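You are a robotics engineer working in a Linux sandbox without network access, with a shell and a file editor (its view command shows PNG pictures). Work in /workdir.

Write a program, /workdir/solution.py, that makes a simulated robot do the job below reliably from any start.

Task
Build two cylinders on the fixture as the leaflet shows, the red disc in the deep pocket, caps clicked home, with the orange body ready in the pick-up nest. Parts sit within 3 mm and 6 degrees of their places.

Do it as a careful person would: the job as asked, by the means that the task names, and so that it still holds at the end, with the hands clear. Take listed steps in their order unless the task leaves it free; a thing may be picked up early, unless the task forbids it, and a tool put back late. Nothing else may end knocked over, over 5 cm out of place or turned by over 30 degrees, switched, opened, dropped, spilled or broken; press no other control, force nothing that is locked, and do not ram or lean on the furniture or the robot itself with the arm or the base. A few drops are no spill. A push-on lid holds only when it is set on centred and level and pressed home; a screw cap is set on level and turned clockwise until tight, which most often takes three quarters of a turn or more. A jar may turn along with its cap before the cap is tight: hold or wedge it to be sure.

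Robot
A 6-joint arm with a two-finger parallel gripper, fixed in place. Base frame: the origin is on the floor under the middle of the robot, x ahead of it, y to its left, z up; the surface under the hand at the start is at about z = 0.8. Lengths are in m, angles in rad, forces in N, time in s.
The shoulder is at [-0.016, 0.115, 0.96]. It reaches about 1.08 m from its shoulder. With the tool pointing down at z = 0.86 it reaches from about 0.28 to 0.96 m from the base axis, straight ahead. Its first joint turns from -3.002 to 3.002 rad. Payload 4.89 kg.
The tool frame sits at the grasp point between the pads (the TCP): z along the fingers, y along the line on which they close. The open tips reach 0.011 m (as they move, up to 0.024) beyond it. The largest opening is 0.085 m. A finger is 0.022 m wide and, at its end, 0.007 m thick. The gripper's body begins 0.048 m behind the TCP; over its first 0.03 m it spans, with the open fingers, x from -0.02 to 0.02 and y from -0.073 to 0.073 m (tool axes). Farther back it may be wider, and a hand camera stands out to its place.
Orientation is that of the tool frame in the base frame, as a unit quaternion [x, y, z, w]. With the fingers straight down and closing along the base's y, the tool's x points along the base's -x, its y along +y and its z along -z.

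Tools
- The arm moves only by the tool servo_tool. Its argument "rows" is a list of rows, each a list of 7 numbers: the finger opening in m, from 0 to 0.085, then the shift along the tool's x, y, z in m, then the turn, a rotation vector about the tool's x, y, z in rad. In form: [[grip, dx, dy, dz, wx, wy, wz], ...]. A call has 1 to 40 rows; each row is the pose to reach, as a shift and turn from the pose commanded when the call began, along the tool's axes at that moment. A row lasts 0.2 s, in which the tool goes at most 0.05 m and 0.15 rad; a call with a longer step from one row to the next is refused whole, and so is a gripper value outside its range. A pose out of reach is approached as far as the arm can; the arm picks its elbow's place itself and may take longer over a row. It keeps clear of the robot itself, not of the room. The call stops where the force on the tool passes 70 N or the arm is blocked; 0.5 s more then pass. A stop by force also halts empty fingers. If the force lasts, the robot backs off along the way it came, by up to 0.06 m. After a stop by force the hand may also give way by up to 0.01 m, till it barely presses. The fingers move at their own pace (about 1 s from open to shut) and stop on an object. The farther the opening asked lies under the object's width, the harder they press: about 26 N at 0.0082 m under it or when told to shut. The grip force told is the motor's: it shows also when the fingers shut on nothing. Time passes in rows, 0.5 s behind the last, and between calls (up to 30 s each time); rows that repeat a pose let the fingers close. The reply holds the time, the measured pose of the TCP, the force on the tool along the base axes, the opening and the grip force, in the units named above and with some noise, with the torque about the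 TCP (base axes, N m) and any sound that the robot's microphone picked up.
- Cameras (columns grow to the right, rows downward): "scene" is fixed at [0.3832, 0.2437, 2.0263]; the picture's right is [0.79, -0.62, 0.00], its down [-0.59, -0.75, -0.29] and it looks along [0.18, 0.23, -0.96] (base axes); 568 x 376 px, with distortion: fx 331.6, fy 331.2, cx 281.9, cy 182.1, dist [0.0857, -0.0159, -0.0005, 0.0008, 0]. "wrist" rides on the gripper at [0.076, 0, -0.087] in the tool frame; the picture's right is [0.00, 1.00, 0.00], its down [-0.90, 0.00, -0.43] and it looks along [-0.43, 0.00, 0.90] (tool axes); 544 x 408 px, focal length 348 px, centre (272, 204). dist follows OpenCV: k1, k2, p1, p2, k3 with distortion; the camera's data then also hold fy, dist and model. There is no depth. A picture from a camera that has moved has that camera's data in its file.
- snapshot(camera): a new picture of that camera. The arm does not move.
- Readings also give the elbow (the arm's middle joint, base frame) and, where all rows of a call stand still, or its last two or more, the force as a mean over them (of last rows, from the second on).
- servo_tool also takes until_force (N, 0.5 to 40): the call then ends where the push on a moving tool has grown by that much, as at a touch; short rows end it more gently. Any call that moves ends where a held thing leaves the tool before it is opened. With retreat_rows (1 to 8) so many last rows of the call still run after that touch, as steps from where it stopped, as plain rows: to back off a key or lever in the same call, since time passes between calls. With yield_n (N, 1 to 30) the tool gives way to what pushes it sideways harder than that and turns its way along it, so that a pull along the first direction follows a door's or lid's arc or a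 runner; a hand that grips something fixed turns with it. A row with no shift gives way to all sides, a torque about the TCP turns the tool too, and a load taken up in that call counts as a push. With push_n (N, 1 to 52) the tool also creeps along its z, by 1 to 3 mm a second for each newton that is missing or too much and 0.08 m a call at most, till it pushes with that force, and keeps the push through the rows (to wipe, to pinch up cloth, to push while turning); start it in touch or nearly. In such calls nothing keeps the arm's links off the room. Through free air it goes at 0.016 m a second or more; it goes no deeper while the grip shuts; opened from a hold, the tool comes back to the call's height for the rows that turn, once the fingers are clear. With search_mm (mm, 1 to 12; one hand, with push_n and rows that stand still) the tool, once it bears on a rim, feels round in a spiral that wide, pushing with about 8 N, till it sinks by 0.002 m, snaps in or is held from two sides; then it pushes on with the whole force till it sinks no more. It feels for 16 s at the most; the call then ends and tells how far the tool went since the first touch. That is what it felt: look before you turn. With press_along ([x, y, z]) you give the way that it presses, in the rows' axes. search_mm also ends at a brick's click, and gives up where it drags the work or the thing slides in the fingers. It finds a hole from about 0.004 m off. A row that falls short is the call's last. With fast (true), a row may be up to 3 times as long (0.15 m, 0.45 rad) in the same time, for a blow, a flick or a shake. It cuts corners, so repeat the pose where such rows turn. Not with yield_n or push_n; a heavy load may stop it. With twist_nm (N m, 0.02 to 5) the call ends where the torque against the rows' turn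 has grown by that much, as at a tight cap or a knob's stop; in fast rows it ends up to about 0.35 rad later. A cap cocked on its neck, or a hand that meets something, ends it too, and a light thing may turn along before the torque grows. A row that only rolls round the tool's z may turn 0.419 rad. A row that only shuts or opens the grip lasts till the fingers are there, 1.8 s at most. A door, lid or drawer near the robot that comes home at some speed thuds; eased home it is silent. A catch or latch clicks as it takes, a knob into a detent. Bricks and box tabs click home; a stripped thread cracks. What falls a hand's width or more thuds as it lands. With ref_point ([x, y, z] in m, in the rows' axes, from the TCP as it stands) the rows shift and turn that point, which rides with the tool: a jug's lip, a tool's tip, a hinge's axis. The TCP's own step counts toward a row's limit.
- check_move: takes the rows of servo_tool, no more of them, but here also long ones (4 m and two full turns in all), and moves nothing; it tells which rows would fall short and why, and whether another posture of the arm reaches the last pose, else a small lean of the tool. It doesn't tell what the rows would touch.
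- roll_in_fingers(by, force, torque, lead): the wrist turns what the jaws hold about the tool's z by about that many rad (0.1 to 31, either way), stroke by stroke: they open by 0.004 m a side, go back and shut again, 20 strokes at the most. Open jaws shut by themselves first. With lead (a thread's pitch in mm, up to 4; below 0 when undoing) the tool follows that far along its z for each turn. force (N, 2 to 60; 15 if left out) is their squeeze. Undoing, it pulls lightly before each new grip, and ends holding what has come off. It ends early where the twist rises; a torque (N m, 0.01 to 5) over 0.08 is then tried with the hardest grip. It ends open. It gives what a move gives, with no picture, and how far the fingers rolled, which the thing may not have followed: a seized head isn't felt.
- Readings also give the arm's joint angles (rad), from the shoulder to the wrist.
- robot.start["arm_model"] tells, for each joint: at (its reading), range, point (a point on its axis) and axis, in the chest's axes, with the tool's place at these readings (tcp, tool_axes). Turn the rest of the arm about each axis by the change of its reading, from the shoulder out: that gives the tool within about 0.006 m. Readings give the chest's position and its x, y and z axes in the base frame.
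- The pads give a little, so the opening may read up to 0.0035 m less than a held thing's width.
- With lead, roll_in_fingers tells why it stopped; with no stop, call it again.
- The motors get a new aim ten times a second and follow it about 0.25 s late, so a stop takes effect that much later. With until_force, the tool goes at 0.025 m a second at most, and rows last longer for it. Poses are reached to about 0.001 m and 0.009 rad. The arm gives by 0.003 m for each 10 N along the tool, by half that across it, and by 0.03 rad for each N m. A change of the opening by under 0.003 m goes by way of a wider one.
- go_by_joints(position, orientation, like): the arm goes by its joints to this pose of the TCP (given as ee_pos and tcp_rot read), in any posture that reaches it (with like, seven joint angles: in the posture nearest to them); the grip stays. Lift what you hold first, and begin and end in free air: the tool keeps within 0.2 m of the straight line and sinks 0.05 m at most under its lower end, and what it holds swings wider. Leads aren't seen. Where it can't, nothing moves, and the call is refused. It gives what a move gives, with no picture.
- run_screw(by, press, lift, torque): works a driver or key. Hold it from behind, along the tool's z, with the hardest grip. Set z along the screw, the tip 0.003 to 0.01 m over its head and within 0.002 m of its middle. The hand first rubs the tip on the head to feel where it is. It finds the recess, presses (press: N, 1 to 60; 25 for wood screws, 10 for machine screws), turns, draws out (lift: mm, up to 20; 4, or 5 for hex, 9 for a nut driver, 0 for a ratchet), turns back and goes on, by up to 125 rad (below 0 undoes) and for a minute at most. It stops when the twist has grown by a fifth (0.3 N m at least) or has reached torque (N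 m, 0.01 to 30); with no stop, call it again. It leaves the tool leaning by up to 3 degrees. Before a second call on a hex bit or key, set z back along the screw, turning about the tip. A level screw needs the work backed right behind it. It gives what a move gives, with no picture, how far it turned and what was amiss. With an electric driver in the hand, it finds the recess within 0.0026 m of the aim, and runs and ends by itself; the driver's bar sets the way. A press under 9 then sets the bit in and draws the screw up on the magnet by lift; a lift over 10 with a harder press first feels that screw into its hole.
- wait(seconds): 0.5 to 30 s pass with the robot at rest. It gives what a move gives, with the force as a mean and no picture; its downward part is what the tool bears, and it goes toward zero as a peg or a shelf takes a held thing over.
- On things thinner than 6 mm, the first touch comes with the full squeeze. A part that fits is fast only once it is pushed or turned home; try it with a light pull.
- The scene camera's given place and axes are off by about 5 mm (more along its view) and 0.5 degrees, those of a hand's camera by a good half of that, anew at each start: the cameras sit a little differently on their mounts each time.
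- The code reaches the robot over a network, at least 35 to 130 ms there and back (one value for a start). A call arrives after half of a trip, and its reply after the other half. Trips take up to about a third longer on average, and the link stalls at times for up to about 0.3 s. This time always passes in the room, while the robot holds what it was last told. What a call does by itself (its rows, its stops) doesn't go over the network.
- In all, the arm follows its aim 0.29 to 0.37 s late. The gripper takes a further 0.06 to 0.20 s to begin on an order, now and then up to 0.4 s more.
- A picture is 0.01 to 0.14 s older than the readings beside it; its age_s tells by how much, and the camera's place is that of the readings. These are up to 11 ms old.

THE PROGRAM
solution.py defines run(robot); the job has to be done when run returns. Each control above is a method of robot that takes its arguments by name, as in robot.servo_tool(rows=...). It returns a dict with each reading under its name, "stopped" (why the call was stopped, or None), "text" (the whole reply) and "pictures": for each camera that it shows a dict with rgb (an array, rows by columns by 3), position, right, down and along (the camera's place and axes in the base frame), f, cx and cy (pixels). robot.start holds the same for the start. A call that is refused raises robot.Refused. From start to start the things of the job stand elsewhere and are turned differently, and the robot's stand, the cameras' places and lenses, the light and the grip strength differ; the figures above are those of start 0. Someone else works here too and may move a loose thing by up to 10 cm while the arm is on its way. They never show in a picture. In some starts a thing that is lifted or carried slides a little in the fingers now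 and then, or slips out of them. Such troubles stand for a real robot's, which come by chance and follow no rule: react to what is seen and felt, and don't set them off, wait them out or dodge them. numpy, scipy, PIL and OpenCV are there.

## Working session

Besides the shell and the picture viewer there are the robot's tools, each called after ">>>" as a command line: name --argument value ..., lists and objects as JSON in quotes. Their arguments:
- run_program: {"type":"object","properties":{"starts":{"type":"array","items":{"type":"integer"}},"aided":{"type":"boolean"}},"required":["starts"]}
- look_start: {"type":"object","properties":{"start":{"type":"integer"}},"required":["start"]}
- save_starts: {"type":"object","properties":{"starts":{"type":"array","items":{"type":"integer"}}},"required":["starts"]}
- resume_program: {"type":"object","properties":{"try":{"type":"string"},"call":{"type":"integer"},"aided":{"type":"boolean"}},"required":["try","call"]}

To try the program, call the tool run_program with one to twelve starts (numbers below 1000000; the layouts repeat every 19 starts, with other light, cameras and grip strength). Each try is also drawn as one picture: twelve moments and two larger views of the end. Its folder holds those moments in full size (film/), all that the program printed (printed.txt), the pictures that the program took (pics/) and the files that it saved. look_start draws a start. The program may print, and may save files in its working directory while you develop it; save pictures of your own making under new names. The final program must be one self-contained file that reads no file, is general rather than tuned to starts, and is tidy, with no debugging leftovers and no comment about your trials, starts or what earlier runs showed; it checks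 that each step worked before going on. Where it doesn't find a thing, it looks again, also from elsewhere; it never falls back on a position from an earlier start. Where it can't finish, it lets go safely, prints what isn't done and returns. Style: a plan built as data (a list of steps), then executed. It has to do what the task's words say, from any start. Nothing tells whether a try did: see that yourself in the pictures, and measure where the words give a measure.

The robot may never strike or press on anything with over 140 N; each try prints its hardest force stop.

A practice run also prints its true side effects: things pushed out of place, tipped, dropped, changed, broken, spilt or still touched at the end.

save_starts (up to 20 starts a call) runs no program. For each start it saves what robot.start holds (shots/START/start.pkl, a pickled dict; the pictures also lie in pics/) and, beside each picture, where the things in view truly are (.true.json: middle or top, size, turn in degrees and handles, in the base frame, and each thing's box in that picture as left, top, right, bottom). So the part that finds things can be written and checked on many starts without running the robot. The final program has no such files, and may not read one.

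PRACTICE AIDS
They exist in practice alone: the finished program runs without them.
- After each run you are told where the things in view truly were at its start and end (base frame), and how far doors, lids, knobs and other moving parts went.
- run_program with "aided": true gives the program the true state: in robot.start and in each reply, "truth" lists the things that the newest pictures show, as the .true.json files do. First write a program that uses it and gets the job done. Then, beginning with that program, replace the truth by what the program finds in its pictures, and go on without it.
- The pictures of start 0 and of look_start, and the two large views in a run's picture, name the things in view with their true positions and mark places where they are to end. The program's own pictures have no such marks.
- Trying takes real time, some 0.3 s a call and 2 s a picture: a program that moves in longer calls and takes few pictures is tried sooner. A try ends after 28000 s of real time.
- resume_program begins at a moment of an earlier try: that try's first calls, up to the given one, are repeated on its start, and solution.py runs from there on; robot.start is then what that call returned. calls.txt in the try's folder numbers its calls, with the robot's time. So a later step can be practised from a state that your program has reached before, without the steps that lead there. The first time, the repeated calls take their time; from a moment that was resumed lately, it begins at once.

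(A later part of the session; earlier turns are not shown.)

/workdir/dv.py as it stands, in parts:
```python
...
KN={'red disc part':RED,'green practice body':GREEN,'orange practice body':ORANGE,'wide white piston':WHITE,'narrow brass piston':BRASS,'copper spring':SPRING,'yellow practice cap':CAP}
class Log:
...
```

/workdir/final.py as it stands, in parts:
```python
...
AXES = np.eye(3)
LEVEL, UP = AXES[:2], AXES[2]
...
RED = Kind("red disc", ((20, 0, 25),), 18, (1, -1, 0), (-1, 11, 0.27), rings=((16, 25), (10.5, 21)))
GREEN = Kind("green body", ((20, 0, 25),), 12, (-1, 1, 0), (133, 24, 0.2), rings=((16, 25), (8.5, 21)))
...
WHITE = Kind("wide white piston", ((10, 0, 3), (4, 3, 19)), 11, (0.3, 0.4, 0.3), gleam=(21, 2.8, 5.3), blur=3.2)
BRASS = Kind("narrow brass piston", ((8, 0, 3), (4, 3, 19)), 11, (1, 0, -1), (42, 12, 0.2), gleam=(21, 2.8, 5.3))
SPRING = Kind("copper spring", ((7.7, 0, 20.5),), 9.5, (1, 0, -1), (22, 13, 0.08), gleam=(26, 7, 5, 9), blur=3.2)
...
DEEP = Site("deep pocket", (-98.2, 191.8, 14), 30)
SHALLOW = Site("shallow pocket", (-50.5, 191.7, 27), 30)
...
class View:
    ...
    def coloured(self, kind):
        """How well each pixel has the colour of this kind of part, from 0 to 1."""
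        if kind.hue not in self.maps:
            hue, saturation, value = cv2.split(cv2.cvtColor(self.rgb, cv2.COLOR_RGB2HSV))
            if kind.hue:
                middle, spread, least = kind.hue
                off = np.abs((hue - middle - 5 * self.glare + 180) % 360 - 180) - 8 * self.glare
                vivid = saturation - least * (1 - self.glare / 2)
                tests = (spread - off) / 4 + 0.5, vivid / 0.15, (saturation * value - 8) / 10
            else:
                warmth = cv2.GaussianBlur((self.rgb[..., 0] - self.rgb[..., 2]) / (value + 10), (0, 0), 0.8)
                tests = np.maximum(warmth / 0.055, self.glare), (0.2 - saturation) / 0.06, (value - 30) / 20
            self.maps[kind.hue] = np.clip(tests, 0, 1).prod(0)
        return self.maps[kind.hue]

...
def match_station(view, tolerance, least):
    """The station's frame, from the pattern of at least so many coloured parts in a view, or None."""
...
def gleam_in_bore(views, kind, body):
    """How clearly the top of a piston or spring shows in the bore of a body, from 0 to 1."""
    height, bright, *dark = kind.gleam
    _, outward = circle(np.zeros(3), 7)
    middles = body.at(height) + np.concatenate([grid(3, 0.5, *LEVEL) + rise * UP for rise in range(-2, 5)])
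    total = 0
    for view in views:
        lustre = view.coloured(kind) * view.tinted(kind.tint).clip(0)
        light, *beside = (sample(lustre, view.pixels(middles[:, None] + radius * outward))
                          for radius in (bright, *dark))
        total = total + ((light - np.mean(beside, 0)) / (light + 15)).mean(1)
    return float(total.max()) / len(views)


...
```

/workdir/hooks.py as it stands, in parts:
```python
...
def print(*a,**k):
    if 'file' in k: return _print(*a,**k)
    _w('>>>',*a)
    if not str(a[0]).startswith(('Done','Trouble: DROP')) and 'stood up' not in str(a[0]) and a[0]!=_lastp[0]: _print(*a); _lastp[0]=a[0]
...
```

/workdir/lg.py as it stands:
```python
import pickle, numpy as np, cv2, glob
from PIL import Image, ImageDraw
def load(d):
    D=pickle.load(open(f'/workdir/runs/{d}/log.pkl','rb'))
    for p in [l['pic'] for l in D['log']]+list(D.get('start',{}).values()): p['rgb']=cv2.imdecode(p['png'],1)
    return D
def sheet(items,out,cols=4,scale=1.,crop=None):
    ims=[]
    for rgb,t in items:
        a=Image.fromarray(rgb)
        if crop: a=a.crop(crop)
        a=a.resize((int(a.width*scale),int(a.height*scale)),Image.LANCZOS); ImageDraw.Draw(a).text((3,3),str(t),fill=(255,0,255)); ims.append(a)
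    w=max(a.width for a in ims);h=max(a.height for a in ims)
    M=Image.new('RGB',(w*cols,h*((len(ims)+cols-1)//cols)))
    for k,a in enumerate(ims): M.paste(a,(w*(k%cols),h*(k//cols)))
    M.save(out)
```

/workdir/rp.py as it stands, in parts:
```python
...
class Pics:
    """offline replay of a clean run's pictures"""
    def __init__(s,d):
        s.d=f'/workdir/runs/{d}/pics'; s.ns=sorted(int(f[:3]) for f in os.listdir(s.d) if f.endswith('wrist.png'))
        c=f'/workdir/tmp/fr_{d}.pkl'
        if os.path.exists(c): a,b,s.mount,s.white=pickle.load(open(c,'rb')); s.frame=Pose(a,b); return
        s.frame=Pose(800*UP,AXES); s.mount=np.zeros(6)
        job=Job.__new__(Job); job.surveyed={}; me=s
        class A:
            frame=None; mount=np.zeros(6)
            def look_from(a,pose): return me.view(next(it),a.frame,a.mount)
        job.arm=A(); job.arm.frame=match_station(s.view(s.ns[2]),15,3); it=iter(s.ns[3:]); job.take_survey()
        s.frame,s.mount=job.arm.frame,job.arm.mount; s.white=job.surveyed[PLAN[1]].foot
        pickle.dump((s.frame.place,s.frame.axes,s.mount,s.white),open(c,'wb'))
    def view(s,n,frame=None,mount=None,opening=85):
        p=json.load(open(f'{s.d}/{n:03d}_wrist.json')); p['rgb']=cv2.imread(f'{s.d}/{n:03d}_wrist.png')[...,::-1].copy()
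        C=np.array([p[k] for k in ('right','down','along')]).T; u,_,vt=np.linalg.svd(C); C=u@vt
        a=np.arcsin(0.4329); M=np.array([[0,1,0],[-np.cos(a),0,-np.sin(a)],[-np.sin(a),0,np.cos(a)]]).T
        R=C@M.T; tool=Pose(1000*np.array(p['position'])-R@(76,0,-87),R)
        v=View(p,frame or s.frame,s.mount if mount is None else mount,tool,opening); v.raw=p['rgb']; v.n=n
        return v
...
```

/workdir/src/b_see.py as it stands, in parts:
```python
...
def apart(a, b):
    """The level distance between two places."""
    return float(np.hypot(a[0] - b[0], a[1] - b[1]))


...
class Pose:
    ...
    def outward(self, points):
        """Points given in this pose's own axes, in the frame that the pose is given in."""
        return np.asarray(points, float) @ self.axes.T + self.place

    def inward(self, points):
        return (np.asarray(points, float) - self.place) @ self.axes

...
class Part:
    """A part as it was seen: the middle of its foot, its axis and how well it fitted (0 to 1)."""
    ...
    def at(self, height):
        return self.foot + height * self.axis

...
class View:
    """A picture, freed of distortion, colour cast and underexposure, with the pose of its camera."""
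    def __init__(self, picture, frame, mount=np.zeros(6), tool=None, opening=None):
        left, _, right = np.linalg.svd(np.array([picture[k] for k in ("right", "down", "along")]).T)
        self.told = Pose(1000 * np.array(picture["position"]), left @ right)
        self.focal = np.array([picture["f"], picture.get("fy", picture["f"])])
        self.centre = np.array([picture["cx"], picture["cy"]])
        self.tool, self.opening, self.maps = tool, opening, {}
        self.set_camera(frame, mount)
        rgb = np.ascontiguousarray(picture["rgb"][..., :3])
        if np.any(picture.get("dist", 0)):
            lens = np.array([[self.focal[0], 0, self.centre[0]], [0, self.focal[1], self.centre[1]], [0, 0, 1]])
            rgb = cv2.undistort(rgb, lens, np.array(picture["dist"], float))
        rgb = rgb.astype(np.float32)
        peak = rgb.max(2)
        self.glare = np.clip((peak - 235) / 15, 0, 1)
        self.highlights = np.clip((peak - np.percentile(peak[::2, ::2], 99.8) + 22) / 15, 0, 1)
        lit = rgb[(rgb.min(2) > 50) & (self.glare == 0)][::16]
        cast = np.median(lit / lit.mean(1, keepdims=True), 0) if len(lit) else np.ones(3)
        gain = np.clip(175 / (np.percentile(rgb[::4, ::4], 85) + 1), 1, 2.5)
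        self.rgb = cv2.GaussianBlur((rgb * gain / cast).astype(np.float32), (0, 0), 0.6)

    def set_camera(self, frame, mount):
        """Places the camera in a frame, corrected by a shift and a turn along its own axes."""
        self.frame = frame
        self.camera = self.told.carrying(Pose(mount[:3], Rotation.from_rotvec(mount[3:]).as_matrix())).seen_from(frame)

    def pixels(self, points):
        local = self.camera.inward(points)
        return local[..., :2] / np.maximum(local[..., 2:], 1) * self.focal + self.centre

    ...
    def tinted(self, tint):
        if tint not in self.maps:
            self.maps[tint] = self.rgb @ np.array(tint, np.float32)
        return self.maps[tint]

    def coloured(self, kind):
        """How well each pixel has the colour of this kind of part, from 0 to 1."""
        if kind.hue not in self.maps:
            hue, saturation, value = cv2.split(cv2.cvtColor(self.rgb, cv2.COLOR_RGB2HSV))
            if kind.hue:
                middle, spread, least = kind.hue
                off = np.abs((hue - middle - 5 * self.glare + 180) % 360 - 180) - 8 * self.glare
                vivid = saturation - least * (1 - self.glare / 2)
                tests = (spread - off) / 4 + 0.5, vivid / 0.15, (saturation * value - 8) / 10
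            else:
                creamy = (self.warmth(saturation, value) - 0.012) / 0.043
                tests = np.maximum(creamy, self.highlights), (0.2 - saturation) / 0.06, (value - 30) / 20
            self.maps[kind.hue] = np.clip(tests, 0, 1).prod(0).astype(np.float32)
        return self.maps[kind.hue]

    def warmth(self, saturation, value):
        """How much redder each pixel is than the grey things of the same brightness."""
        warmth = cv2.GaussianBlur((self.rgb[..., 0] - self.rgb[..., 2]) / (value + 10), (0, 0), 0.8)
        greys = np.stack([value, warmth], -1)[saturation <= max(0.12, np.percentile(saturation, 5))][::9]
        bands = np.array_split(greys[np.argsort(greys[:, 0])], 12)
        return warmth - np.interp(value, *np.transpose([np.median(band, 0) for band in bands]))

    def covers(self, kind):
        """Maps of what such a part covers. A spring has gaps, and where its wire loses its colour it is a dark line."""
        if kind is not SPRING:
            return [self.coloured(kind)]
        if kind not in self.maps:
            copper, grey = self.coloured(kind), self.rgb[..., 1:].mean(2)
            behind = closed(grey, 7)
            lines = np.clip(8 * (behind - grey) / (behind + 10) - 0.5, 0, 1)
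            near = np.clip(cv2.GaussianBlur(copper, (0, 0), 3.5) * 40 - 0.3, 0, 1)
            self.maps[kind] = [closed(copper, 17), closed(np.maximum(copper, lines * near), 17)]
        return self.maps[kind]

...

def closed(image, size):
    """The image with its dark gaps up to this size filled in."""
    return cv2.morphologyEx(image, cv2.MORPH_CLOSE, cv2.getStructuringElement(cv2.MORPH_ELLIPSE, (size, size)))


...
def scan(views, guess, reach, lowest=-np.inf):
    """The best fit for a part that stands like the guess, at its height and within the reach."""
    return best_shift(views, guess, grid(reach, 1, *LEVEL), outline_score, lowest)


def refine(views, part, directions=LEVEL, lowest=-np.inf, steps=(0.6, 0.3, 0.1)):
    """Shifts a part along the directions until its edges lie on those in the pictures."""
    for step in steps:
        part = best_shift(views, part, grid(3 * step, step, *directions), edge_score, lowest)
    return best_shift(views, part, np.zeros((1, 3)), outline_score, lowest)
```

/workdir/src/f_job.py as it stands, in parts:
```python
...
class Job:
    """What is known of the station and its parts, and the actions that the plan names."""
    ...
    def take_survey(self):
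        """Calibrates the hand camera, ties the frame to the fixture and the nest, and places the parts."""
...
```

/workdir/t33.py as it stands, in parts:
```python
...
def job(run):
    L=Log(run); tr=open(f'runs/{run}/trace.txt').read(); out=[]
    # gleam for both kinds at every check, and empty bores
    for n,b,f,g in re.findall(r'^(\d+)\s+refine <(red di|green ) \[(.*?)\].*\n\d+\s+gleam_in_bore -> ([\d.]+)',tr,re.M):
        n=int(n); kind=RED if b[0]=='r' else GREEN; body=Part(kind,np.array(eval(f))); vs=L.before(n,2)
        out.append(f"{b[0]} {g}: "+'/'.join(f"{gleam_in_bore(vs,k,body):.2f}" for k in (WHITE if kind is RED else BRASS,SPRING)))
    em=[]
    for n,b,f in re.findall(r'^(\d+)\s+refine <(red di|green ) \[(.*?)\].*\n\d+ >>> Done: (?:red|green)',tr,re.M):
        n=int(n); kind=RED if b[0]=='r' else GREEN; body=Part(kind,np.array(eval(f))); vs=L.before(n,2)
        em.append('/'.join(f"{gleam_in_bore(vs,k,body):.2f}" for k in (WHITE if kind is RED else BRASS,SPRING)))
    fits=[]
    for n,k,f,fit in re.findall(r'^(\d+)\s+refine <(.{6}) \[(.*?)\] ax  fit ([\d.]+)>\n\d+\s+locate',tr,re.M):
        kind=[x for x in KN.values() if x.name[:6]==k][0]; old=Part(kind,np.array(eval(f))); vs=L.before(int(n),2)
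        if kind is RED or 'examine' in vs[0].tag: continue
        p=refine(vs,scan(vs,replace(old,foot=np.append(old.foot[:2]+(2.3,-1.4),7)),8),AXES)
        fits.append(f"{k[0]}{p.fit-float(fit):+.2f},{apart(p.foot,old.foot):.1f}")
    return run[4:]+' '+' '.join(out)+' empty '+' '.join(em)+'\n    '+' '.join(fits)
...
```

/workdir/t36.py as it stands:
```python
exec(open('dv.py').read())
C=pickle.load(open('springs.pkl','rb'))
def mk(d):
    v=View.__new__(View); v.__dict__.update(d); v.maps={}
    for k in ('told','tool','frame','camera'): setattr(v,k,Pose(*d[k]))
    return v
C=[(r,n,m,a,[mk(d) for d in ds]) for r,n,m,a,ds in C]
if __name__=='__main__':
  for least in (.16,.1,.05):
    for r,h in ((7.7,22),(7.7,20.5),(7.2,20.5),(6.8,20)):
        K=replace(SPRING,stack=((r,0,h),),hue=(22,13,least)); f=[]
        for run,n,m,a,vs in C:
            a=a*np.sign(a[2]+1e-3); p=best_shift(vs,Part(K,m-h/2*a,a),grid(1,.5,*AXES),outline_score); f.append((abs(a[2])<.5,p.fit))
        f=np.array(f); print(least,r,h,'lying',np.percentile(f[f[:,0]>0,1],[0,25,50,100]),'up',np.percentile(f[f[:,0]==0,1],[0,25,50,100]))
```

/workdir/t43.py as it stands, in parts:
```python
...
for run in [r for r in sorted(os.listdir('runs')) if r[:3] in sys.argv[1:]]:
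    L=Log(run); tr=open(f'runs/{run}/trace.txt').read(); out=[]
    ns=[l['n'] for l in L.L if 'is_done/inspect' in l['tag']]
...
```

```bash
cd /workdir; cat > t51.py <<'EOF'
exec(open('dv.py').read())
from multiprocessing import Pool
import os,re
cv2.setNumThreads(1)
rng=np.random.default_rng(0)
def tone(x,sh=.6): return np.where(x<sh,x,sh+(0.95-sh)*np.tanh((x-sh)/(0.95-sh)))
def effect(im,e,m):
    x=im.astype(np.float32)/255; n=x/(m/m.mean())
    if e=='warm': x=tone(n*(1.1,1,.9)*1.1)
    if e=='blue': x=tone(n*(.9,1,1.1)*1.1)
    if e=='warmclip': x=n*(1.1,1,.9)*1.15
    if e=='green': x=n*(.96,1.07,.96)
    if e=='magenta': x=n*(1.04,.93,1.04)
    if e=='dark': x=x*.55+rng.normal(0,3/255,x.shape)
    if e=='bright': x=x*1.35
    if e=='blur': x=cv2.GaussianBlur(x,(0,0),.9)+rng.normal(0,3/255,x.shape)
    if e=='pale': x=x*.75+.25*x.mean(2,keepdims=True)
    return (x*255).clip(0,255).astype(np.uint8)
def job(a):
    run,e=a; L=Log(run); tr=open(f'runs/{run}/trace.txt').read(); ns=[n for n in L.by if L.by[n]['cam']=='wrist']
    m=np.median(np.concatenate([cv2.imdecode(L.by[n]['pic']['png'],1)[:260:4,::4].reshape(-1,3) for n in ns[:12]]),0).astype(np.float32)
    def V(n,frame=None,mount=None):
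        l=L.by[n]; p=dict(l['pic']); p['rgb']=effect(cv2.imdecode(p['png'],1),e,m)
        return View(p,frame or L.frame,L.mount if mount is None else mount,Pose(*l['tool']),l['width'])
    B=lambda n,k: [V(x) for x in [x for x in L.by if x<=int(n)][-k:]]
    sv=[n for n in ns if 'take_survey' in L.by[n]['tag']]; it=iter(sv); j=Job.__new__(Job); j.surveyed={}
    class A:
        mount=np.zeros(6)
        def look_from(a,pose): return V(next(it),a.frame,a.mount)
    j.arm=A(); j.arm.frame=match_station(V(sv[0],None,np.zeros(6)),15,3)
    try: j.take_survey(); s='frame %.1f'%np.linalg.norm(L.frame.inward(j.arm.frame.outward(DEEP.floor))-DEEP.floor)
    except Exception as x: s='SURVEY '+str(x)
    g={};em=[];fits={}
    for n,b,f,k in re.findall(r'^(\d+)\s+refine <(red di|green ) \[(.*?)\].*\n\d+\s+gleam_in_bore -> [\d.]+ *\n\d+ >>> Done: (\w+)',tr,re.M):
        kind=RED if b[0]=='r' else GREEN; body=Part(kind,np.array(eval(f))); vs=B(n,2); kk={'wide':WHITE,'narrow':BRASS,'copper':SPRING}[k]
        g.setdefault(k[0],[]).append(gleam_in_bore(vs,kk,body))
        if kk is not SPRING: em.append(gleam_in_bore(vs,SPRING,body))
    for n,b,f in re.findall(r'^(\d+)\s+refine <(red di|green ) \[(.*?)\].*\n\d+ >>> Done: (?:red|green)',tr,re.M):
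        kind=RED if b[0]=='r' else GREEN; body=Part(kind,np.array(eval(f))); em.append(gleam_in_bore(B(n,2),WHITE if kind is RED else BRASS,body))
    err=0
    for n,k,f,fit in re.findall(r'^(\d+)\s+refine <(.{6}) \[(.*?)\] ax  fit ([\d.]+)>\n\d+\s+locate',tr,re.M):
        kind=[x for x in KN.values() if x.name[:6]==k][0]; old=Part(kind,np.array(eval(f))); lo=30 if kind is RED else -np.inf
        if 'examine' in L.by[int(n)]['tag']: continue
        vs=B(n,2); p=refine(vs,scan(vs,replace(old,foot=old.foot+(2.3,-1.4,0)),8,lo),AXES,lo)
        fits.setdefault(k[0],[]).append(p.fit); err=max(err,apart(p.foot,old.foot))
    return f"{e:8s} {run[9:]} {s} gleam "+' '.join(f'{k}{min(v):.2f}' for k,v in g.items())+f' empty {max(em):.2f} fits '+' '.join(f'{k}{min(v):.2f}' for k,v in fits.items())+f' err {err:.1f}'
E=sys.argv[1].split(','); R=sys.argv[2:]
with Pool(2) as P:
    for r in P.imap(job,[(r,e) for e in E for r in R]): print(r,flush=True)
EOF
timeout 575 python t51.py none,warm,blue,warmclip,green,magenta,dark,bright,blur,pale 021_start100 021_start101 021_start104 021_start105
```

```text
none     100 frame 0.1 gleam w0.78 c0.50 n0.73 empty 0.09 fits r0.93 w0.82 c0.99 y0.93 g0.98 n0.94 o0.92 err 0.1
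none     101 frame 0.1 gleam w0.77 c0.51 n0.72 empty 0.08 fits r0.95 w0.81 c1.00 y0.99 g0.97 n0.88 o0.94 err 0.0
none     104 frame 0.1 gleam w0.71 c0.54 n0.67 empty 0.15 fits r0.98 w0.72 c1.00 y0.99 g0.97 n0.87 o0.97 err 0.1
none     105 frame 0.1 gleam w0.75 c0.59 n0.79 empty 0.07 fits r0.93 w0.69 c0.99 y1.00 g0.99 n1.00 o0.98 err 0.1
warm     100 frame 0.1 gleam w0.79 c0.50 n0.32 empty 0.12 fits r0.94 w0.74 c0.99 y0.94 g0.98 n0.62 o0.91 err 0.2
warm     101 frame 0.4 gleam w0.78 c0.55 n0.28 empty 0.10 fits r0.90 w0.72 c1.00 y0.46 g0.96 n0.58 o0.42 err 0.4
warm     104 frame 0.5 gleam w0.69 c0.50 n0.28 empty 0.20 fits r0.86 w0.66 c0.98 y0.41 g0.91 n0.61 o0.40 err 0.3
warm     105 frame 0.4 gleam w0.72 c0.60 n0.33 empty 0.11 fits r0.93 w0.68 c1.00 y0.79 g0.97 n0.62 o0.46 err 0.3
blue     100 frame 0.2 gleam w0.76 c0.50 n0.72 empty 0.05 fits r0.92 w0.79 c0.99 y0.94 g0.98 n0.96 o0.91 err 0.1
blue     101 frame 0.2 gleam w0.66 c0.53 n0.70 empty 0.06 fits r0.96 w0.54 c1.00 y0.99 g0.97 n0.74 o0.96 err 0.1
blue     104 frame 0.6 gleam w0.50 c0.56 n0.50 empty 0.17 fits r0.97 w0.63 c1.00 y0.62 g0.97 n0.67 o0.55 err 0.3
blue     105 frame 0.1 gleam w0.55 c0.59 n0.76 empty 0.07 fits r0.95 w0.56 c0.93 y1.00 g0.98 n0.86 o0.93 err 0.4
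warmclip 100 frame 0.1 gleam w0.79 c0.50 n0.72 empty 0.09 fits r0.94 w0.83 c0.99 y0.93 g0.98 n0.80 o0.92 err 0.1
warmclip 101 frame 0.3 gleam w0.78 c0.55 n0.29 empty 0.09 fits r0.97 w0.65 c1.00 y0.99 g0.97 n0.62 o0.97 err 0.3
warmclip 104 frame 0.4 gleam w0.69 c0.55 n0.29 empty 0.20 fits r0.99 w0.62 c1.00 y0.70 g0.97 n0.62 o0.78 err 0.4
warmclip 105 frame 0.5 gleam w0.72 c0.61 n0.32 empty 0.09 fits r0.96 w0.65 c1.00 y0.99 g0.98 n0.64 o1.00 err 0.4
green    100 frame 0.1 gleam w0.79 c0.49 n0.73 empty 0.11 fits r0.92 w0.81 c0.99 y0.92 g0.98 n0.94 o0.92 err 0.1
green    101 frame 0.1 gleam w0.77 c0.52 n0.72 empty 0.09 fits r0.95 w0.80 c1.00 y0.99 g0.97 n0.91 o0.93 err 0.0
green    104 frame 0.1 gleam w0.70 c0.54 n0.66 empty 0.16 fits r0.98 w0.74 c1.00 y0.99 g0.97 n0.85 o0.97 err 0.1
green    105 frame 0.1 gleam w0.75 c0.59 n0.79 empty 0.01 fits r0.93 w0.68 c1.00 y1.00 g0.99 n1.00 o0.98 err 0.1
magenta  100 frame 0.1 gleam w0.79 c0.50 n0.74 empty 0.09 fits r0.92 w0.81 c0.99 y0.94 g0.98 n0.94 o0.92 err 0.1
magenta  101 frame 0.1 gleam w0.76 c0.51 n0.72 empty 0.08 fits r0.95 w0.76 c1.00 y0.99 g0.97 n0.84 o0.94 err 0.1
magenta  104 frame 0.1 gleam w0.70 c0.54 n0.65 empty 0.17 fits r0.99 w0.71 c1.00 y0.99 g0.97 n0.80 o1.00 err 0.2
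magenta  105 frame 0.1 gleam w0.75 c0.60 n0.78 empty 0.08 fits r0.95 w0.71 c1.00 y1.00 g0.99 n1.00 o0.97 err 0.1
dark     100 frame 0.1 gleam w0.83 c0.51 n0.76 empty 0.09 fits r0.93 w0.75 c0.91 y0.93 g0.94 n0.89 o0.92 err 0.1
dark     101 frame 0.2 gleam w0.80 c0.50 n0.43 empty 0.09 fits r0.95 w0.75 c0.97 y0.98 g0.96 n0.64 o0.92 err 0.1
dark     104 frame 0.2 gleam w0.71 c0.54 n0.63 empty 0.12 fits r0.98 w0.67 c1.00 y0.96 g0.96 n0.72 o0.95 err 0.2
dark     105 frame 0.0 gleam w0.76 c0.59 n0.75 empty 0.05 fits r0.93 w0.61 c0.99 y0.99 g0.97 n0.92 o0.98 err 0.1
bright   100 frame 0.2 gleam w0.78 c0.51 n0.71 empty 0.12 fits r0.94 w0.82 c0.99 y0.93 g0.98 n0.95 o0.96 err 0.2
bright   101 frame 0.6 gleam w0.76 c0.56 n0.61 empty 0.10 fits r0.96 w0.64 c1.00 y1.00 g0.97 n0.70 o0.83 err 0.3
bright   104 frame 1.4 gleam w0.67 c0.55 n0.37 empty 0.16 fits r0.99 w0.54 c0.75 y0.88 g0.98 n0.71 o0.88 err 0.4
bright   105 frame 0.7 gleam w0.70 c0.59 n0.73 empty 0.05 fits r0.95 w0.58 c0.84 y1.00 g0.97 n0.87 o1.00 err 0.4
blur     100 frame 0.3 gleam w0.79 c0.47 n0.72 empty 0.09 fits r0.93 w0.76 c0.96 y0.90 g0.95 n0.89 o0.91 err 0.2
blur     101 frame 0.0 gleam w0.78 c0.47 n0.67 empty 0.08 fits r0.95 w0.80 c0.99 y0.96 g0.95 n0.77 o0.93 err 0.1
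blur     104 frame 0.2 gleam w0.70 c0.49 n0.64 empty 0.14 fits r0.96 w0.65 c1.00 y0.99 g0.97 n0.79 o0.96 err 0.3
blur     105 frame 0.1 gleam w0.73 c0.54 n0.78 empty 0.04 fits r0.93 w0.70 c1.00 y0.98 g0.98 n0.98 o0.97 err 0.4
pale     100 frame 0.2 gleam w0.73 c0.49 n0.71 empty 0.06 fits r0.96 w0.73 c1.00 y0.97 g0.84 n0.95 o0.96 err 0.1
pale     101 frame 0.0 gleam w0.72 c0.50 n0.57 empty 0.09 fits r0.94 w0.78 c1.00 y0.99 g0.82 n0.79 o0.96 err 0.0
pale     104 frame 0.1 gleam w0.69 c0.51 n0.62 empty 0.16 fits r0.95 w0.73 c1.00 y0.93 g0.82 n0.78 o0.78 err 0.1
pale     105 frame 0.1 gleam w0.73 c0.56 n0.76 empty 0.03 fits r0.97 w0.64 c1.00 y1.00 g0.83 n0.99 o0.99 err 0.4
```

```bash
cd /workdir; cat > t52.py <<'EOF'
from rp import *
rows=[]
for d in sorted(glob.glob('runs/025_*')):
    d=d.split('/')[1]; P=Pics(d); out=[]
    for i,n in enumerate(P.ns[21:-1]):
        p=json.load(open(f'{P.d}/{n:03d}_wrist.json')); c=P.frame.inward(1000*np.array(p['position']))
        for site,kind,k in ((DEEP,RED,WHITE),(SHALLOW,GREEN,BRASS)):
            if apart(c,np.array(site.floor)+(47-76,-14,0))<6 and abs(c[2]-212)<6:
                vs=[P[n],P[P.ns[22+i]]]; b=refine(vs,Part(kind,np.array(site.floor,float)),LEVEL,30)
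                out.append(f'{k.name[0]} {gleam_in_bore(vs,k,b):.2f}/{gleam_in_bore(vs,SPRING,b):.2f}')
                if k is BRASS and sum(o[0]=='n' for o in out)==1:
                    ims=[]
                    for v in vs:
                        q=v.pixels(b.at(21)).astype(int); sl=np.s_[q[1]-28:q[1]+28,q[0]-28:q[0]+28]
                        ims+=[v.raw[sl],np.dstack([(v.coloured(BRASS)[sl]*255).astype(np.uint8)]*3)]
                    rows.append(np.vstack(ims))
    print(d,out)
cv2.imwrite('o.png',cv2.resize(np.hstack(rows)[...,::-1],None,fx=2.4,fy=2.4,interpolation=0))
EOF
timeout 575 python t52.py
```

```text
025_start1000 ['w 0.73/0.14', 'w 0.87/0.51', 'n 0.52/0.07', 'n 0.86/0.49']
025_start1001 ['w 0.76/0.07', 'w 0.92/0.52', 'n 0.78/-0.02', 'n 0.88/0.53']
025_start1002 ['w 0.75/0.07', 'w 0.87/0.49', 'n 0.83/0.12', 'n 0.88/0.53']
025_start1003 ['w 0.74/0.02', 'w 0.91/0.49', 'n 0.80/0.06', 'n 0.91/0.53']
025_start1004 ['w 0.78/0.06', 'w 0.92/0.53', 'n 0.78/0.09', 'n 0.89/0.59']
025_start1005 ['w 0.74/0.04', 'w 0.92/0.48', 'n 0.80/0.11', 'n 0.89/0.53']
025_start1006 ['w 0.73/0.03', 'w 0.74/0.03', 'w 0.87/0.58', 'n 0.81/0.11', 'n 0.91/0.62']
025_start1007 ['w 0.74/0.05', 'w 0.88/0.56', 'n 0.73/0.13', 'n 0.89/0.55']
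025_start1008 ['w 0.73/0.05', 'w 0.87/0.55', 'n 0.78/0.00', 'n 0.90/0.56']
025_start1009 ['w 0.71/0.04', 'w 0.89/0.57', 'n 0.77/0.01', 'n 0.87/0.52']
025_start1010 ['w 0.77/0.11', 'w 0.86/0.59', 'n 0.35/0.13', 'n 0.64/0.54']
025_start1011 ['w 0.74/0.04', 'w 0.89/0.51', 'n 0.76/0.03', 'n 0.88/0.61']
```

View /workdir/o.png

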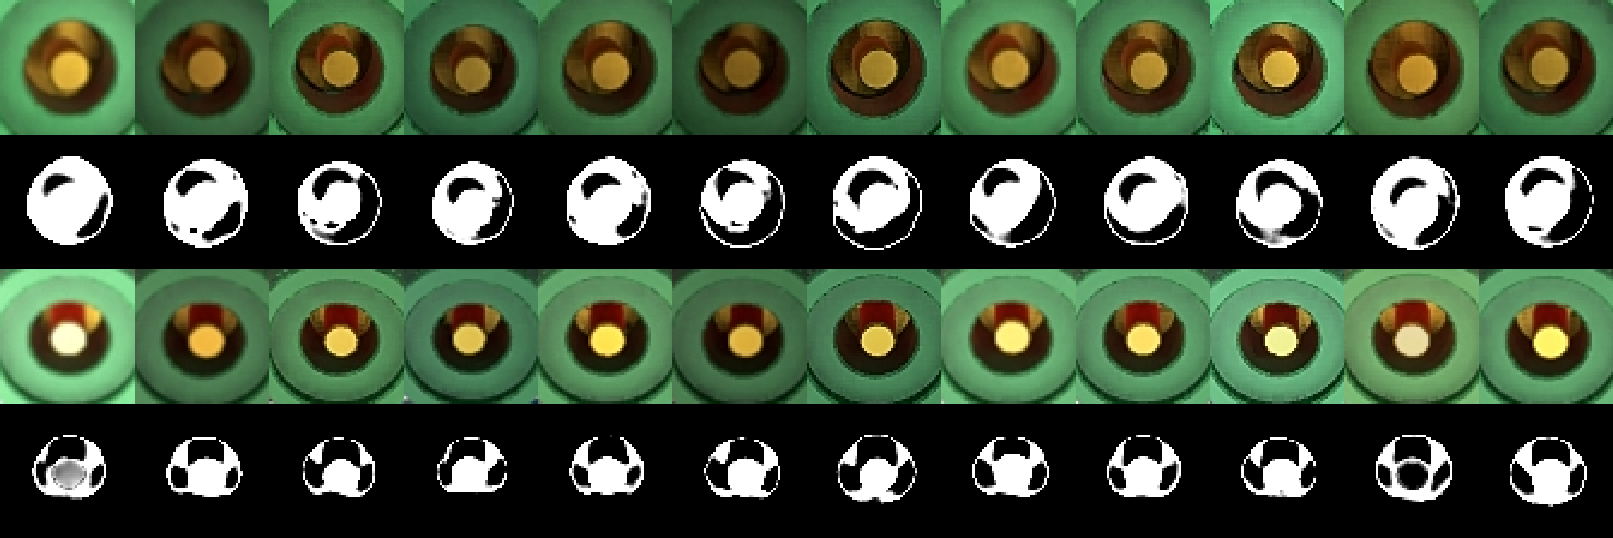

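```bash
cd /workdir; cp -r src src_v25; python - <<'EOF'
def sub(f,a,b):
    f='src/'+f+'.py'; s=open(f).read(); assert s.count(a)==1,(f,a,s.count(a)); open(f,'w').write(s.replace(a,b))
sub('b_see','''        self.glare = np.clip((peak - 235) / 15, 0, 1)
        self.highlights = np.clip((peak - np.percentile(peak[::2, ::2], 99.8) + 22) / 15, 0, 1)
''','''        self.glare = np.clip((peak - max(np.percentile(peak[::2, ::2], 99.8) - 22, 195)) / 15, 0, 1)
''')
sub('b_see','self.highlights)','self.glare)')
sub('c_find','''        lustre = view.coloured(kind) * view.tinted(kind.tint).clip(0)
''','''        lustre = np.maximum(view.coloured(kind) * view.tinted(kind.tint), 120 * view.glare)
''')
EOF
timeout 100 python t49.py new | head -3; timeout 470 python t51.py none,warm,blue,warmclip,dark,bright,pale 021_start100 021_start101 021_start104 021_start105
```

```text
home+ 53 colour [0.57 0.64 0.77 0.84 0.88 0.93 0.94] edge [0.64 0.68 0.72 0.74 0.78 0.79 0.8 ] mean [0.64 0.67 0.75 0.79 0.81 0.84 0.86]
exam- 166 colour [-0.33 -0.15  0.01  0.12  0.24  0.45  0.55] edge [0.   0.06 0.17 0.22 0.32 0.48 0.52] mean [-0.08  0.    0.11  0.17  0.27  0.38  0.42]
exam+ 95 colour [0.54 0.62 0.74 0.83 0.87 0.95 1.  ] edge [0.31 0.45 0.53 0.59 0.72 0.76 0.8 ] mean [0.53 0.57 0.64 0.71 0.77 0.83 0.89]
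none     100 frame 0.1 gleam w0.78 c0.50 n0.73 empty 0.09 fits r0.93 w0.82 c0.99 y0.93 g0.98 n0.95 o0.92 err 0.1
none     101 frame 0.1 gleam w0.77 c0.50 n0.74 empty 0.05 fits r0.95 w0.81 c1.00 y0.99 g0.97 n0.88 o0.94 err 0.0
none     104 frame 0.1 gleam w0.71 c0.54 n0.69 empty 0.14 fits r0.98 w0.72 c1.00 y0.99 g0.97 n0.87 o0.98 err 0.1
none     105 frame 0.1 gleam w0.75 c0.56 n0.80 empty 0.02 fits r0.93 w0.69 c0.99 y1.00 g0.99 n1.00 o0.98 err 0.1
warm     100 frame 0.2 gleam w0.78 c0.50 n0.71 empty 0.07 fits r0.94 w0.74 c0.99 y0.94 g0.98 n0.89 o0.95 err 0.2
warm     101 frame 0.1 gleam w0.77 c0.49 n0.75 empty 0.05 fits r0.97 w0.72 c1.00 y0.99 g0.96 n0.65 o0.97 err 0.4
warm     104 frame 0.6 gleam w0.68 c0.55 n0.67 empty 0.17 fits r0.99 w0.66 c0.99 y0.92 g0.94 n0.66 o0.87 err 0.3
warm     105 frame 0.7 gleam w0.72 c0.57 n0.78 empty 0.03 fits r0.96 w0.68 c1.00 y1.00 g0.97 n0.75 o1.00 err 0.3
blue     100 frame 0.3 gleam w0.76 c0.50 n0.72 empty 0.05 fits r0.92 w0.79 c0.99 y0.94 g0.98 n0.96 o0.91 err 0.1
blue     101 frame 0.1 gleam w0.67 c0.51 n0.73 empty 0.05 fits r0.95 w0.55 c0.95 y0.99 g0.97 n0.89 o0.97 err 0.1
blue     104 frame 0.6 gleam w0.49 c0.55 n0.69 empty 0.12 fits r0.98 w0.40 c0.69 y0.99 g0.96 n0.93 o0.98 err 0.3
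blue     105 frame 0.1 gleam w0.52 c0.57 n0.79 empty 0.03 fits r0.94 w0.53 c0.71 y1.00 g0.98 n0.99 o0.99 err 0.4
warmclip 100 frame 0.0 gleam w0.79 c0.50 n0.72 empty 0.06 fits r0.94 w0.83 c0.99 y0.93 g0.98 n0.81 o0.92 err 0.1
warmclip 101 frame 0.2 gleam w0.78 c0.49 n0.75 empty 0.06 fits r0.97 w0.65 c1.00 y0.99 g0.97 n0.62 o0.97 err 0.3
warmclip 104 frame 0.4 gleam w0.69 c0.55 n0.69 empty 0.13 fits r0.99 w0.62 c0.99 y0.70 g0.97 n0.62 o0.78 err 0.4
warmclip 105 frame 0.4 gleam w0.72 c0.58 n0.79 empty 0.03 fits r0.96 w0.65 c1.00 y0.99 g0.98 n0.64 o1.00 err 0.4
dark     100 frame 0.1 gleam w0.83 c0.51 n0.76 empty 0.09 fits r0.93 w0.75 c0.91 y0.93 g0.94 n0.89 o0.92 err 0.1
dark     101 frame 0.2 gleam w0.80 c0.50 n0.43 empty 0.09 fits r0.95 w0.68 c0.97 y0.98 g0.96 n0.64 o0.92 err 0.1
dark     104 frame 0.2 gleam w0.39 c0.54 n0.63 empty 0.12 fits r0.98 w0.41 c1.00 y0.96 g0.96 n0.72 o0.95 err 0.2
dark     105 frame 0.0 gleam w0.47 c0.59 n0.75 empty 0.05 fits r0.93 w0.64 c0.99 y0.99 g0.97 n0.92 o0.98 err 0.1
bright   100 frame 0.2 gleam w0.78 c0.51 n0.71 empty 0.04 fits r0.94 w0.82 c0.99 y0.93 g0.98 n0.95 o0.96 err 0.2
bright   101 frame 0.5 gleam w0.76 c0.49 n0.75 empty 0.06 fits r0.96 w0.64 c1.00 y1.00 g0.97 n0.70 o0.83 err 0.3
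bright   104 frame 1.5 gleam w0.67 c0.50 n0.68 empty 0.01 fits r0.99 w0.54 c0.75 y0.88 g0.98 n0.71 o0.89 err 0.4
bright   105 frame 0.6 gleam w0.70 c0.53 n0.80 empty 0.01 fits r0.95 w0.59 c0.84 y1.00 g0.97 n0.87 o1.00 err 0.4
pale     100 frame 0.2 gleam w0.73 c0.49 n0.71 empty 0.05 fits r0.96 w0.73 c1.00 y0.97 g0.84 n0.98 o0.96 err 0.1
pale     101 frame 0.0 gleam w0.72 c0.49 n0.70 empty 0.06 fits r0.94 w0.78 c1.00 y0.99 g0.82 n0.84 o0.96 err 0.0
pale     104 frame 0.1 gleam w0.69 c0.51 n0.66 empty 0.14 fits r0.95 w0.73 c1.00 y0.98 g0.82 n0.78 o0.79 err 0.1
pale     105 frame 0.1 gleam w0.73 c0.53 n0.78 empty 0.01 fits r0.97 w0.65 c1.00 y1.00 g0.83 n0.99 o0.99 err 0.4
```

```bash
cd /workdir; cp -r src src_v26; python - <<'EOF'
def sub(f,a,b):
    f='src/'+f+'.py'; s=open(f).read(); assert s.count(a)==1,(f,a,s.count(a)); open(f,'w').write(s.replace(a,b))
s=open('src/b_see.py').read()
a=s.index('        rgb = rgb.astype(np.float32)\n'); b=s.index('    def set_camera')
s=s[:a]+'''        peak = rgb.max(2).astype(np.float32)
        white = float(np.percentile(peak[::2, ::2], 99.8))
        self.highlights, self.glare = (np.clip((peak - level + 22) / 15, 0, 1) for level in (white, max(white, 217)))
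        gain = np.clip(175 / (np.percentile(rgb[::4, ::4], 85) + 1), 1, 2.5)
        self.rgb = cv2.GaussianBlur((gain * balanced(rgb)).astype(np.float32), (0, 0), 0.6)

'''+s[b:]
a=s.index('    def warmth('); b=s.index('    def covers(')
s=s[:a]+s[b:]
open('src/b_see.py','w').write(s)
sub('b_see','''                creamy = (self.warmth(saturation, value) - 0.012) / 0.043
                tests = np.maximum(creamy, self.glare), (0.2 - saturation) / 0.06, (value - 30) / 20
            self.maps[kind.hue] = np.clip(tests, 0, 1).prod(0).astype(np.float32)
''','''                warmth = cv2.GaussianBlur((self.rgb[..., 0] - self.rgb[..., 2]) / (value + 10), (0, 0), 0.8)
                creamy = np.maximum((warmth - 0.012) / 0.043, self.highlights)
                tests = creamy, (0.2 - saturation) / 0.06, (value - 30) / 20
            self.maps[kind.hue] = np.clip(tests, 0, 1).prod(0)
''')
sub('b_see','''def closed(image''','''def balanced(rgb):
    """The picture with its channels levelled so that grey things of any brightness come out grey."""
    pixels = rgb[::4, ::4].reshape(-1, 3) + 0.5
    shares = pixels / pixels.mean(1, keepdims=True)
    tinge = np.ptp(shares / np.median(shares, 0), axis=1)
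    greys = pixels[tinge <= max(0.2, np.percentile(tinge, 10))]
    bands = [np.median(band, 0) for band in np.array_split(greys[np.argsort(greys.sum(1))], 12)]
    levels = np.maximum.accumulate([np.zeros(3), *bands, 10 * bands[-1]])
    return np.dstack([np.interp(rgb[..., channel], levels[:, channel], levels.mean(1)) for channel in range(3)])


def closed(image''')
sub('c_find','120 * view.glare','120 * view.highlights')
EOF
timeout 100 python t49.py new | head -3; timeout 470 python t51.py none,warm,blue,warmclip,dark,bright,pale 021_start100 021_start101 021_start104 021_start105
```

```text
home+ 53 colour [0.59 0.68 0.74 0.79 0.85 0.93 0.95] edge [0.64 0.68 0.72 0.74 0.78 0.79 0.8 ] mean [0.64 0.7  0.75 0.77 0.8  0.83 0.87]
exam- 166 colour [-0.41 -0.17  0.02  0.11  0.23  0.45  0.54] edge [0.   0.06 0.17 0.22 0.32 0.48 0.52] mean [-0.11  0.    0.1   0.17  0.27  0.38  0.43]
exam+ 95 colour [0.42 0.55 0.72 0.82 0.87 0.94 0.99] edge [0.31 0.45 0.53 0.59 0.72 0.76 0.8 ] mean [0.48 0.53 0.63 0.72 0.76 0.83 0.89]
none     100 frame 0.2 gleam w0.79 c0.51 n0.73 empty 0.09 fits r0.93 w0.79 c0.99 y0.94 g0.98 n0.95 o0.92 err 0.1
none     101 frame 0.1 gleam w0.79 c0.49 n0.74 empty 0.06 fits r0.95 w0.78 c1.00 y0.99 g0.97 n0.88 o0.93 err 0.1
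none     104 frame 0.1 gleam w0.72 c0.53 n0.68 empty 0.14 fits r0.98 w0.71 c1.00 y0.99 g0.97 n0.85 o0.98 err 0.2
none     105 frame 0.1 gleam w0.76 c0.56 n0.79 empty 0.06 fits r0.94 w0.72 c0.94 y1.00 g0.98 n1.00 o0.98 err 0.4
warm     100 frame 0.2 gleam w0.78 c0.50 n0.72 empty 0.06 fits r0.93 w0.68 c0.99 y0.94 g0.98 n0.91 o0.95 err 0.2
warm     101 frame 0.2 gleam w0.79 c0.49 n0.75 empty 0.07 fits r0.97 w0.68 c1.00 y0.99 g0.96 n0.70 o0.97 err 0.2
warm     104 frame 0.8 gleam w0.71 c0.53 n0.68 empty 0.14 fits r0.99 w0.66 c0.99 y0.94 g0.95 n0.72 o0.99 err 0.4
warm     105 frame 0.6 gleam w0.73 c0.55 n0.79 empty 0.04 fits r0.95 w0.69 c1.00 y1.00 g0.97 n0.87 o0.99 err 0.4
blue     100 frame 0.2 gleam w0.75 c0.51 n0.72 empty 0.06 fits r0.93 w0.78 c0.99 y0.93 g0.98 n0.95 o0.91 err 0.1
blue     101 frame 0.2 gleam w0.77 c0.53 n0.73 empty 0.06 fits r0.96 w0.64 c1.00 y0.99 g0.96 n0.84 o0.97 err 0.1
blue     104 frame 0.9 gleam w0.70 c0.51 n0.67 empty 0.13 fits r0.97 w0.65 c1.00 y0.94 g0.96 n0.71 o0.91 err 0.3
blue     105 frame 0.5 gleam w0.72 c0.57 n0.79 empty 0.04 fits r0.95 w0.65 c0.93 y1.00 g0.97 n0.97 o0.99 err 0.4
warmclip 100 frame 0.1 gleam w0.79 c0.51 n0.72 empty 0.06 fits r0.95 w0.80 c0.99 y0.94 g0.98 n0.82 o0.93 err 0.1
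warmclip 101 frame 0.2 gleam w0.80 c0.49 n0.75 empty 0.06 fits r0.97 w0.64 c1.00 y0.99 g0.97 n0.62 o0.97 err 0.2
warmclip 104 frame 0.3 gleam w0.72 c0.53 n0.69 empty 0.12 fits r0.99 w0.60 c0.99 y0.84 g0.97 n0.65 o0.68 err 0.3
warmclip 105 frame 0.4 gleam w0.74 c0.56 n0.79 empty 0.06 fits r0.95 w0.68 c1.00 y1.00 g0.98 n0.63 o0.99 err 0.4
dark     100 frame 0.0 gleam w0.83 c0.51 n0.76 empty 0.04 fits r0.95 w0.75 c0.85 y0.93 g0.94 n0.87 o0.92 err 0.1
dark     101 frame 0.1 gleam w0.81 c0.48 n0.74 empty 0.07 fits r0.95 w0.73 c0.97 y0.98 g0.96 n0.65 o0.92 err 0.1
dark     104 frame 0.1 gleam w0.74 c0.54 n0.69 empty 0.11 fits r0.98 w0.68 c0.99 y0.95 g0.96 n0.70 o0.92 err 0.2
dark     105 frame 0.1 gleam w0.78 c0.55 n0.79 empty 0.07 fits r0.93 w0.68 c0.97 y0.99 g0.97 n0.96 o0.98 err 0.4
bright   100 frame 0.1 gleam w0.78 c0.52 n0.72 empty 0.04 fits r0.95 w0.78 c0.99 y0.93 g0.98 n0.95 o0.96 err 0.2
bright   101 frame 0.5 gleam w0.78 c0.49 n0.76 empty 0.07 fits r0.97 w0.61 c1.00 y1.00 g0.97 n0.72 o0.82 err 0.3
bright   104 frame 1.8 gleam w0.69 c0.51 n0.67 empty 0.01 fits r0.97 w0.57 c0.99 y0.75 g0.98 n0.67 o0.44 err 0.3
bright   105 frame 0.5 gleam w0.71 c0.52 n0.79 empty 0.02 fits r0.95 w0.66 c0.99 y1.00 g0.98 n0.80 o0.95 err 0.4
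pale     100 frame 0.1 gleam w0.73 c0.49 n0.72 empty 0.07 fits r0.96 w0.75 c1.00 y0.98 g0.81 n0.97 o0.96 err 0.1
pale     101 frame 0.0 gleam w0.72 c0.49 n0.70 empty 0.05 fits r0.95 w0.74 c1.00 y0.99 g0.79 n0.85 o0.96 err 0.0
pale     104 frame 0.1 gleam w0.70 c0.50 n0.66 empty 0.15 fits r0.94 w0.73 c1.00 y0.98 g0.76 n0.77 o0.79 err 0.2
pale     105 frame 0.1 gleam w0.74 c0.53 n0.78 empty 0.03 fits r0.97 w0.71 c0.99 y1.00 g0.80 n0.99 o0.99 err 0.4
```

```bash
cd /workdir; python - <<'EOF'
def sub(f,a,b):
    f='src/'+f+'.py'; s=open(f).read(); assert s.count(a)==1,(f,a,s.count(a)); open(f,'w').write(s.replace(a,b))
sub('b_see','''    pixels = rgb[::4, ::4].reshape(-1, 3) + 0.5
''','''    pixels = rgb[::4, ::4].reshape(-1, 3) + 0.5
    pixels = pixels[pixels.max(1) < 250]
''')
EOF
timeout 100 python t49.py new | head -3; timeout 470 python t51.py none,warm,blue,warmclip,bright 021_start101 021_start104 021_start105; cat t37.py
```

```text
home+ 53 colour [0.62 0.65 0.75 0.79 0.84 0.9  0.95] edge [0.64 0.68 0.72 0.74 0.78 0.79 0.8 ] mean [0.66 0.68 0.74 0.77 0.79 0.82 0.87]
exam- 166 colour [-0.41 -0.18  0.02  0.11  0.23  0.45  0.55] edge [0.   0.06 0.17 0.22 0.32 0.48 0.52] mean [-0.11  0.    0.1   0.17  0.27  0.38  0.42]
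exam+ 95 colour [0.43 0.54 0.74 0.82 0.87 0.94 0.99] edge [0.31 0.45 0.53 0.59 0.72 0.76 0.8 ] mean [0.48 0.52 0.64 0.72 0.77 0.83 0.89]
none     101 frame 0.1 gleam w0.78 c0.49 n0.74 empty 0.05 fits r0.95 w0.78 c1.00 y0.99 g0.97 n0.91 o0.94 err 0.0
none     104 frame 0.1 gleam w0.73 c0.53 n0.68 empty 0.14 fits r0.98 w0.71 c1.00 y0.99 g0.97 n0.85 o0.98 err 0.1
none     105 frame 0.1 gleam w0.77 c0.55 n0.79 empty 0.05 fits r0.93 w0.73 c0.99 y1.00 g0.98 n1.00 o0.98 err 0.4
warm     101 frame 0.2 gleam w0.79 c0.49 n0.75 empty 0.07 fits r0.97 w0.68 c1.00 y0.99 g0.96 n0.70 o0.97 err 0.2
warm     104 frame 0.8 gleam w0.71 c0.53 n0.68 empty 0.14 fits r0.99 w0.66 c0.99 y0.94 g0.95 n0.72 o0.99 err 0.4
warm     105 frame 0.6 gleam w0.73 c0.55 n0.79 empty 0.04 fits r0.95 w0.69 c1.00 y1.00 g0.97 n0.87 o0.99 err 0.4
blue     101 frame 0.2 gleam w0.77 c0.53 n0.73 empty 0.06 fits r0.96 w0.64 c1.00 y0.99 g0.96 n0.84 o0.97 err 0.1
blue     104 frame 0.9 gleam w0.70 c0.51 n0.67 empty 0.13 fits r0.97 w0.65 c1.00 y0.94 g0.96 n0.71 o0.91 err 0.3
blue     105 frame 0.5 gleam w0.72 c0.57 n0.79 empty 0.04 fits r0.95 w0.65 c0.93 y1.00 g0.97 n0.97 o0.99 err 0.4
warmclip 101 frame 0.2 gleam w0.78 c0.50 n0.75 empty 0.06 fits r0.97 w0.65 c1.00 y0.99 g0.96 n0.62 o0.98 err 0.3
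warmclip 104 frame 0.4 gleam w0.71 c0.54 n0.68 empty 0.11 fits r0.99 w0.60 c0.99 y0.60 g0.97 n0.62 o0.64 err 0.4
warmclip 105 frame 0.5 gleam w0.72 c0.57 n0.79 empty 0.04 fits r0.96 w0.63 c1.00 y0.99 g0.98 n0.63 o1.00 err 0.4
bright   101 frame 0.5 gleam w0.77 c0.49 n0.75 empty 0.07 fits r0.96 w0.63 c1.00 y1.00 g0.96 n0.70 o0.81 err 0.3
bright   104 frame 1.5 gleam w0.69 c0.51 n0.67 empty 0.04 fits r0.99 w0.53 c0.79 y0.88 g0.97 n0.71 o0.72 err 0.4
bright   105 frame 0.4 gleam w0.70 c0.53 n0.80 empty 0.02 fits r0.95 w0.62 c0.94 y1.00 g0.97 n0.84 o1.00 err 0.4
__name__='x'
exec(open('t36.py').read())
import multiprocessing as mp, __main__
cv2.setNumThreads(1)
def one(c):
    run,n,m,a,vs=c; rng=np.random.default_rng(n); place=m+rng.uniform(-1,1,3)*(8,8,12)
    for v in vs: v.maps.pop(SPRING,None)
    q=(likely_places(vs,[v.covers(SPRING)[0] for v in vs],SPRING,block(place-20,place+20,2)) or [place])[0]
    p=fit_any_pose(vs,SPRING,q)
    for v in vs: v.maps.clear(); v.__dict__.pop("free",None)
    return abs(a[2])<.5,p.fit,apart(p.middle,m),p.middle[2]-m[2],np.degrees(np.arccos(min(abs(p.axis@a),1)))
P=eval(sys.argv[1])
D=[c for c in C if abs(c[3][2])<.5]+[c for c in C if abs(c[3][2])>.5][::2]
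R=np.array([one(c) for c in D])
for name,X in (('lying',R[R[:,0]>0]),('up',R[R[:,0]==0])):
    print(P,name,'fit',np.percentile(X[:,1],[0,10,25,50]),'xy',np.percentile(X[:,2],[50,90,100]).round(1),'z',np.percentile(X[:,3],[0,50,100]).round(1),'ang',np.percentile(X[:,4],[50,90,100]).round(),flush=True)
print([(c[0],c[1],r.round(2).tolist()[1:]) for c,r in zip(D,R) if r[4]>12 or r[2]>2.5])
```

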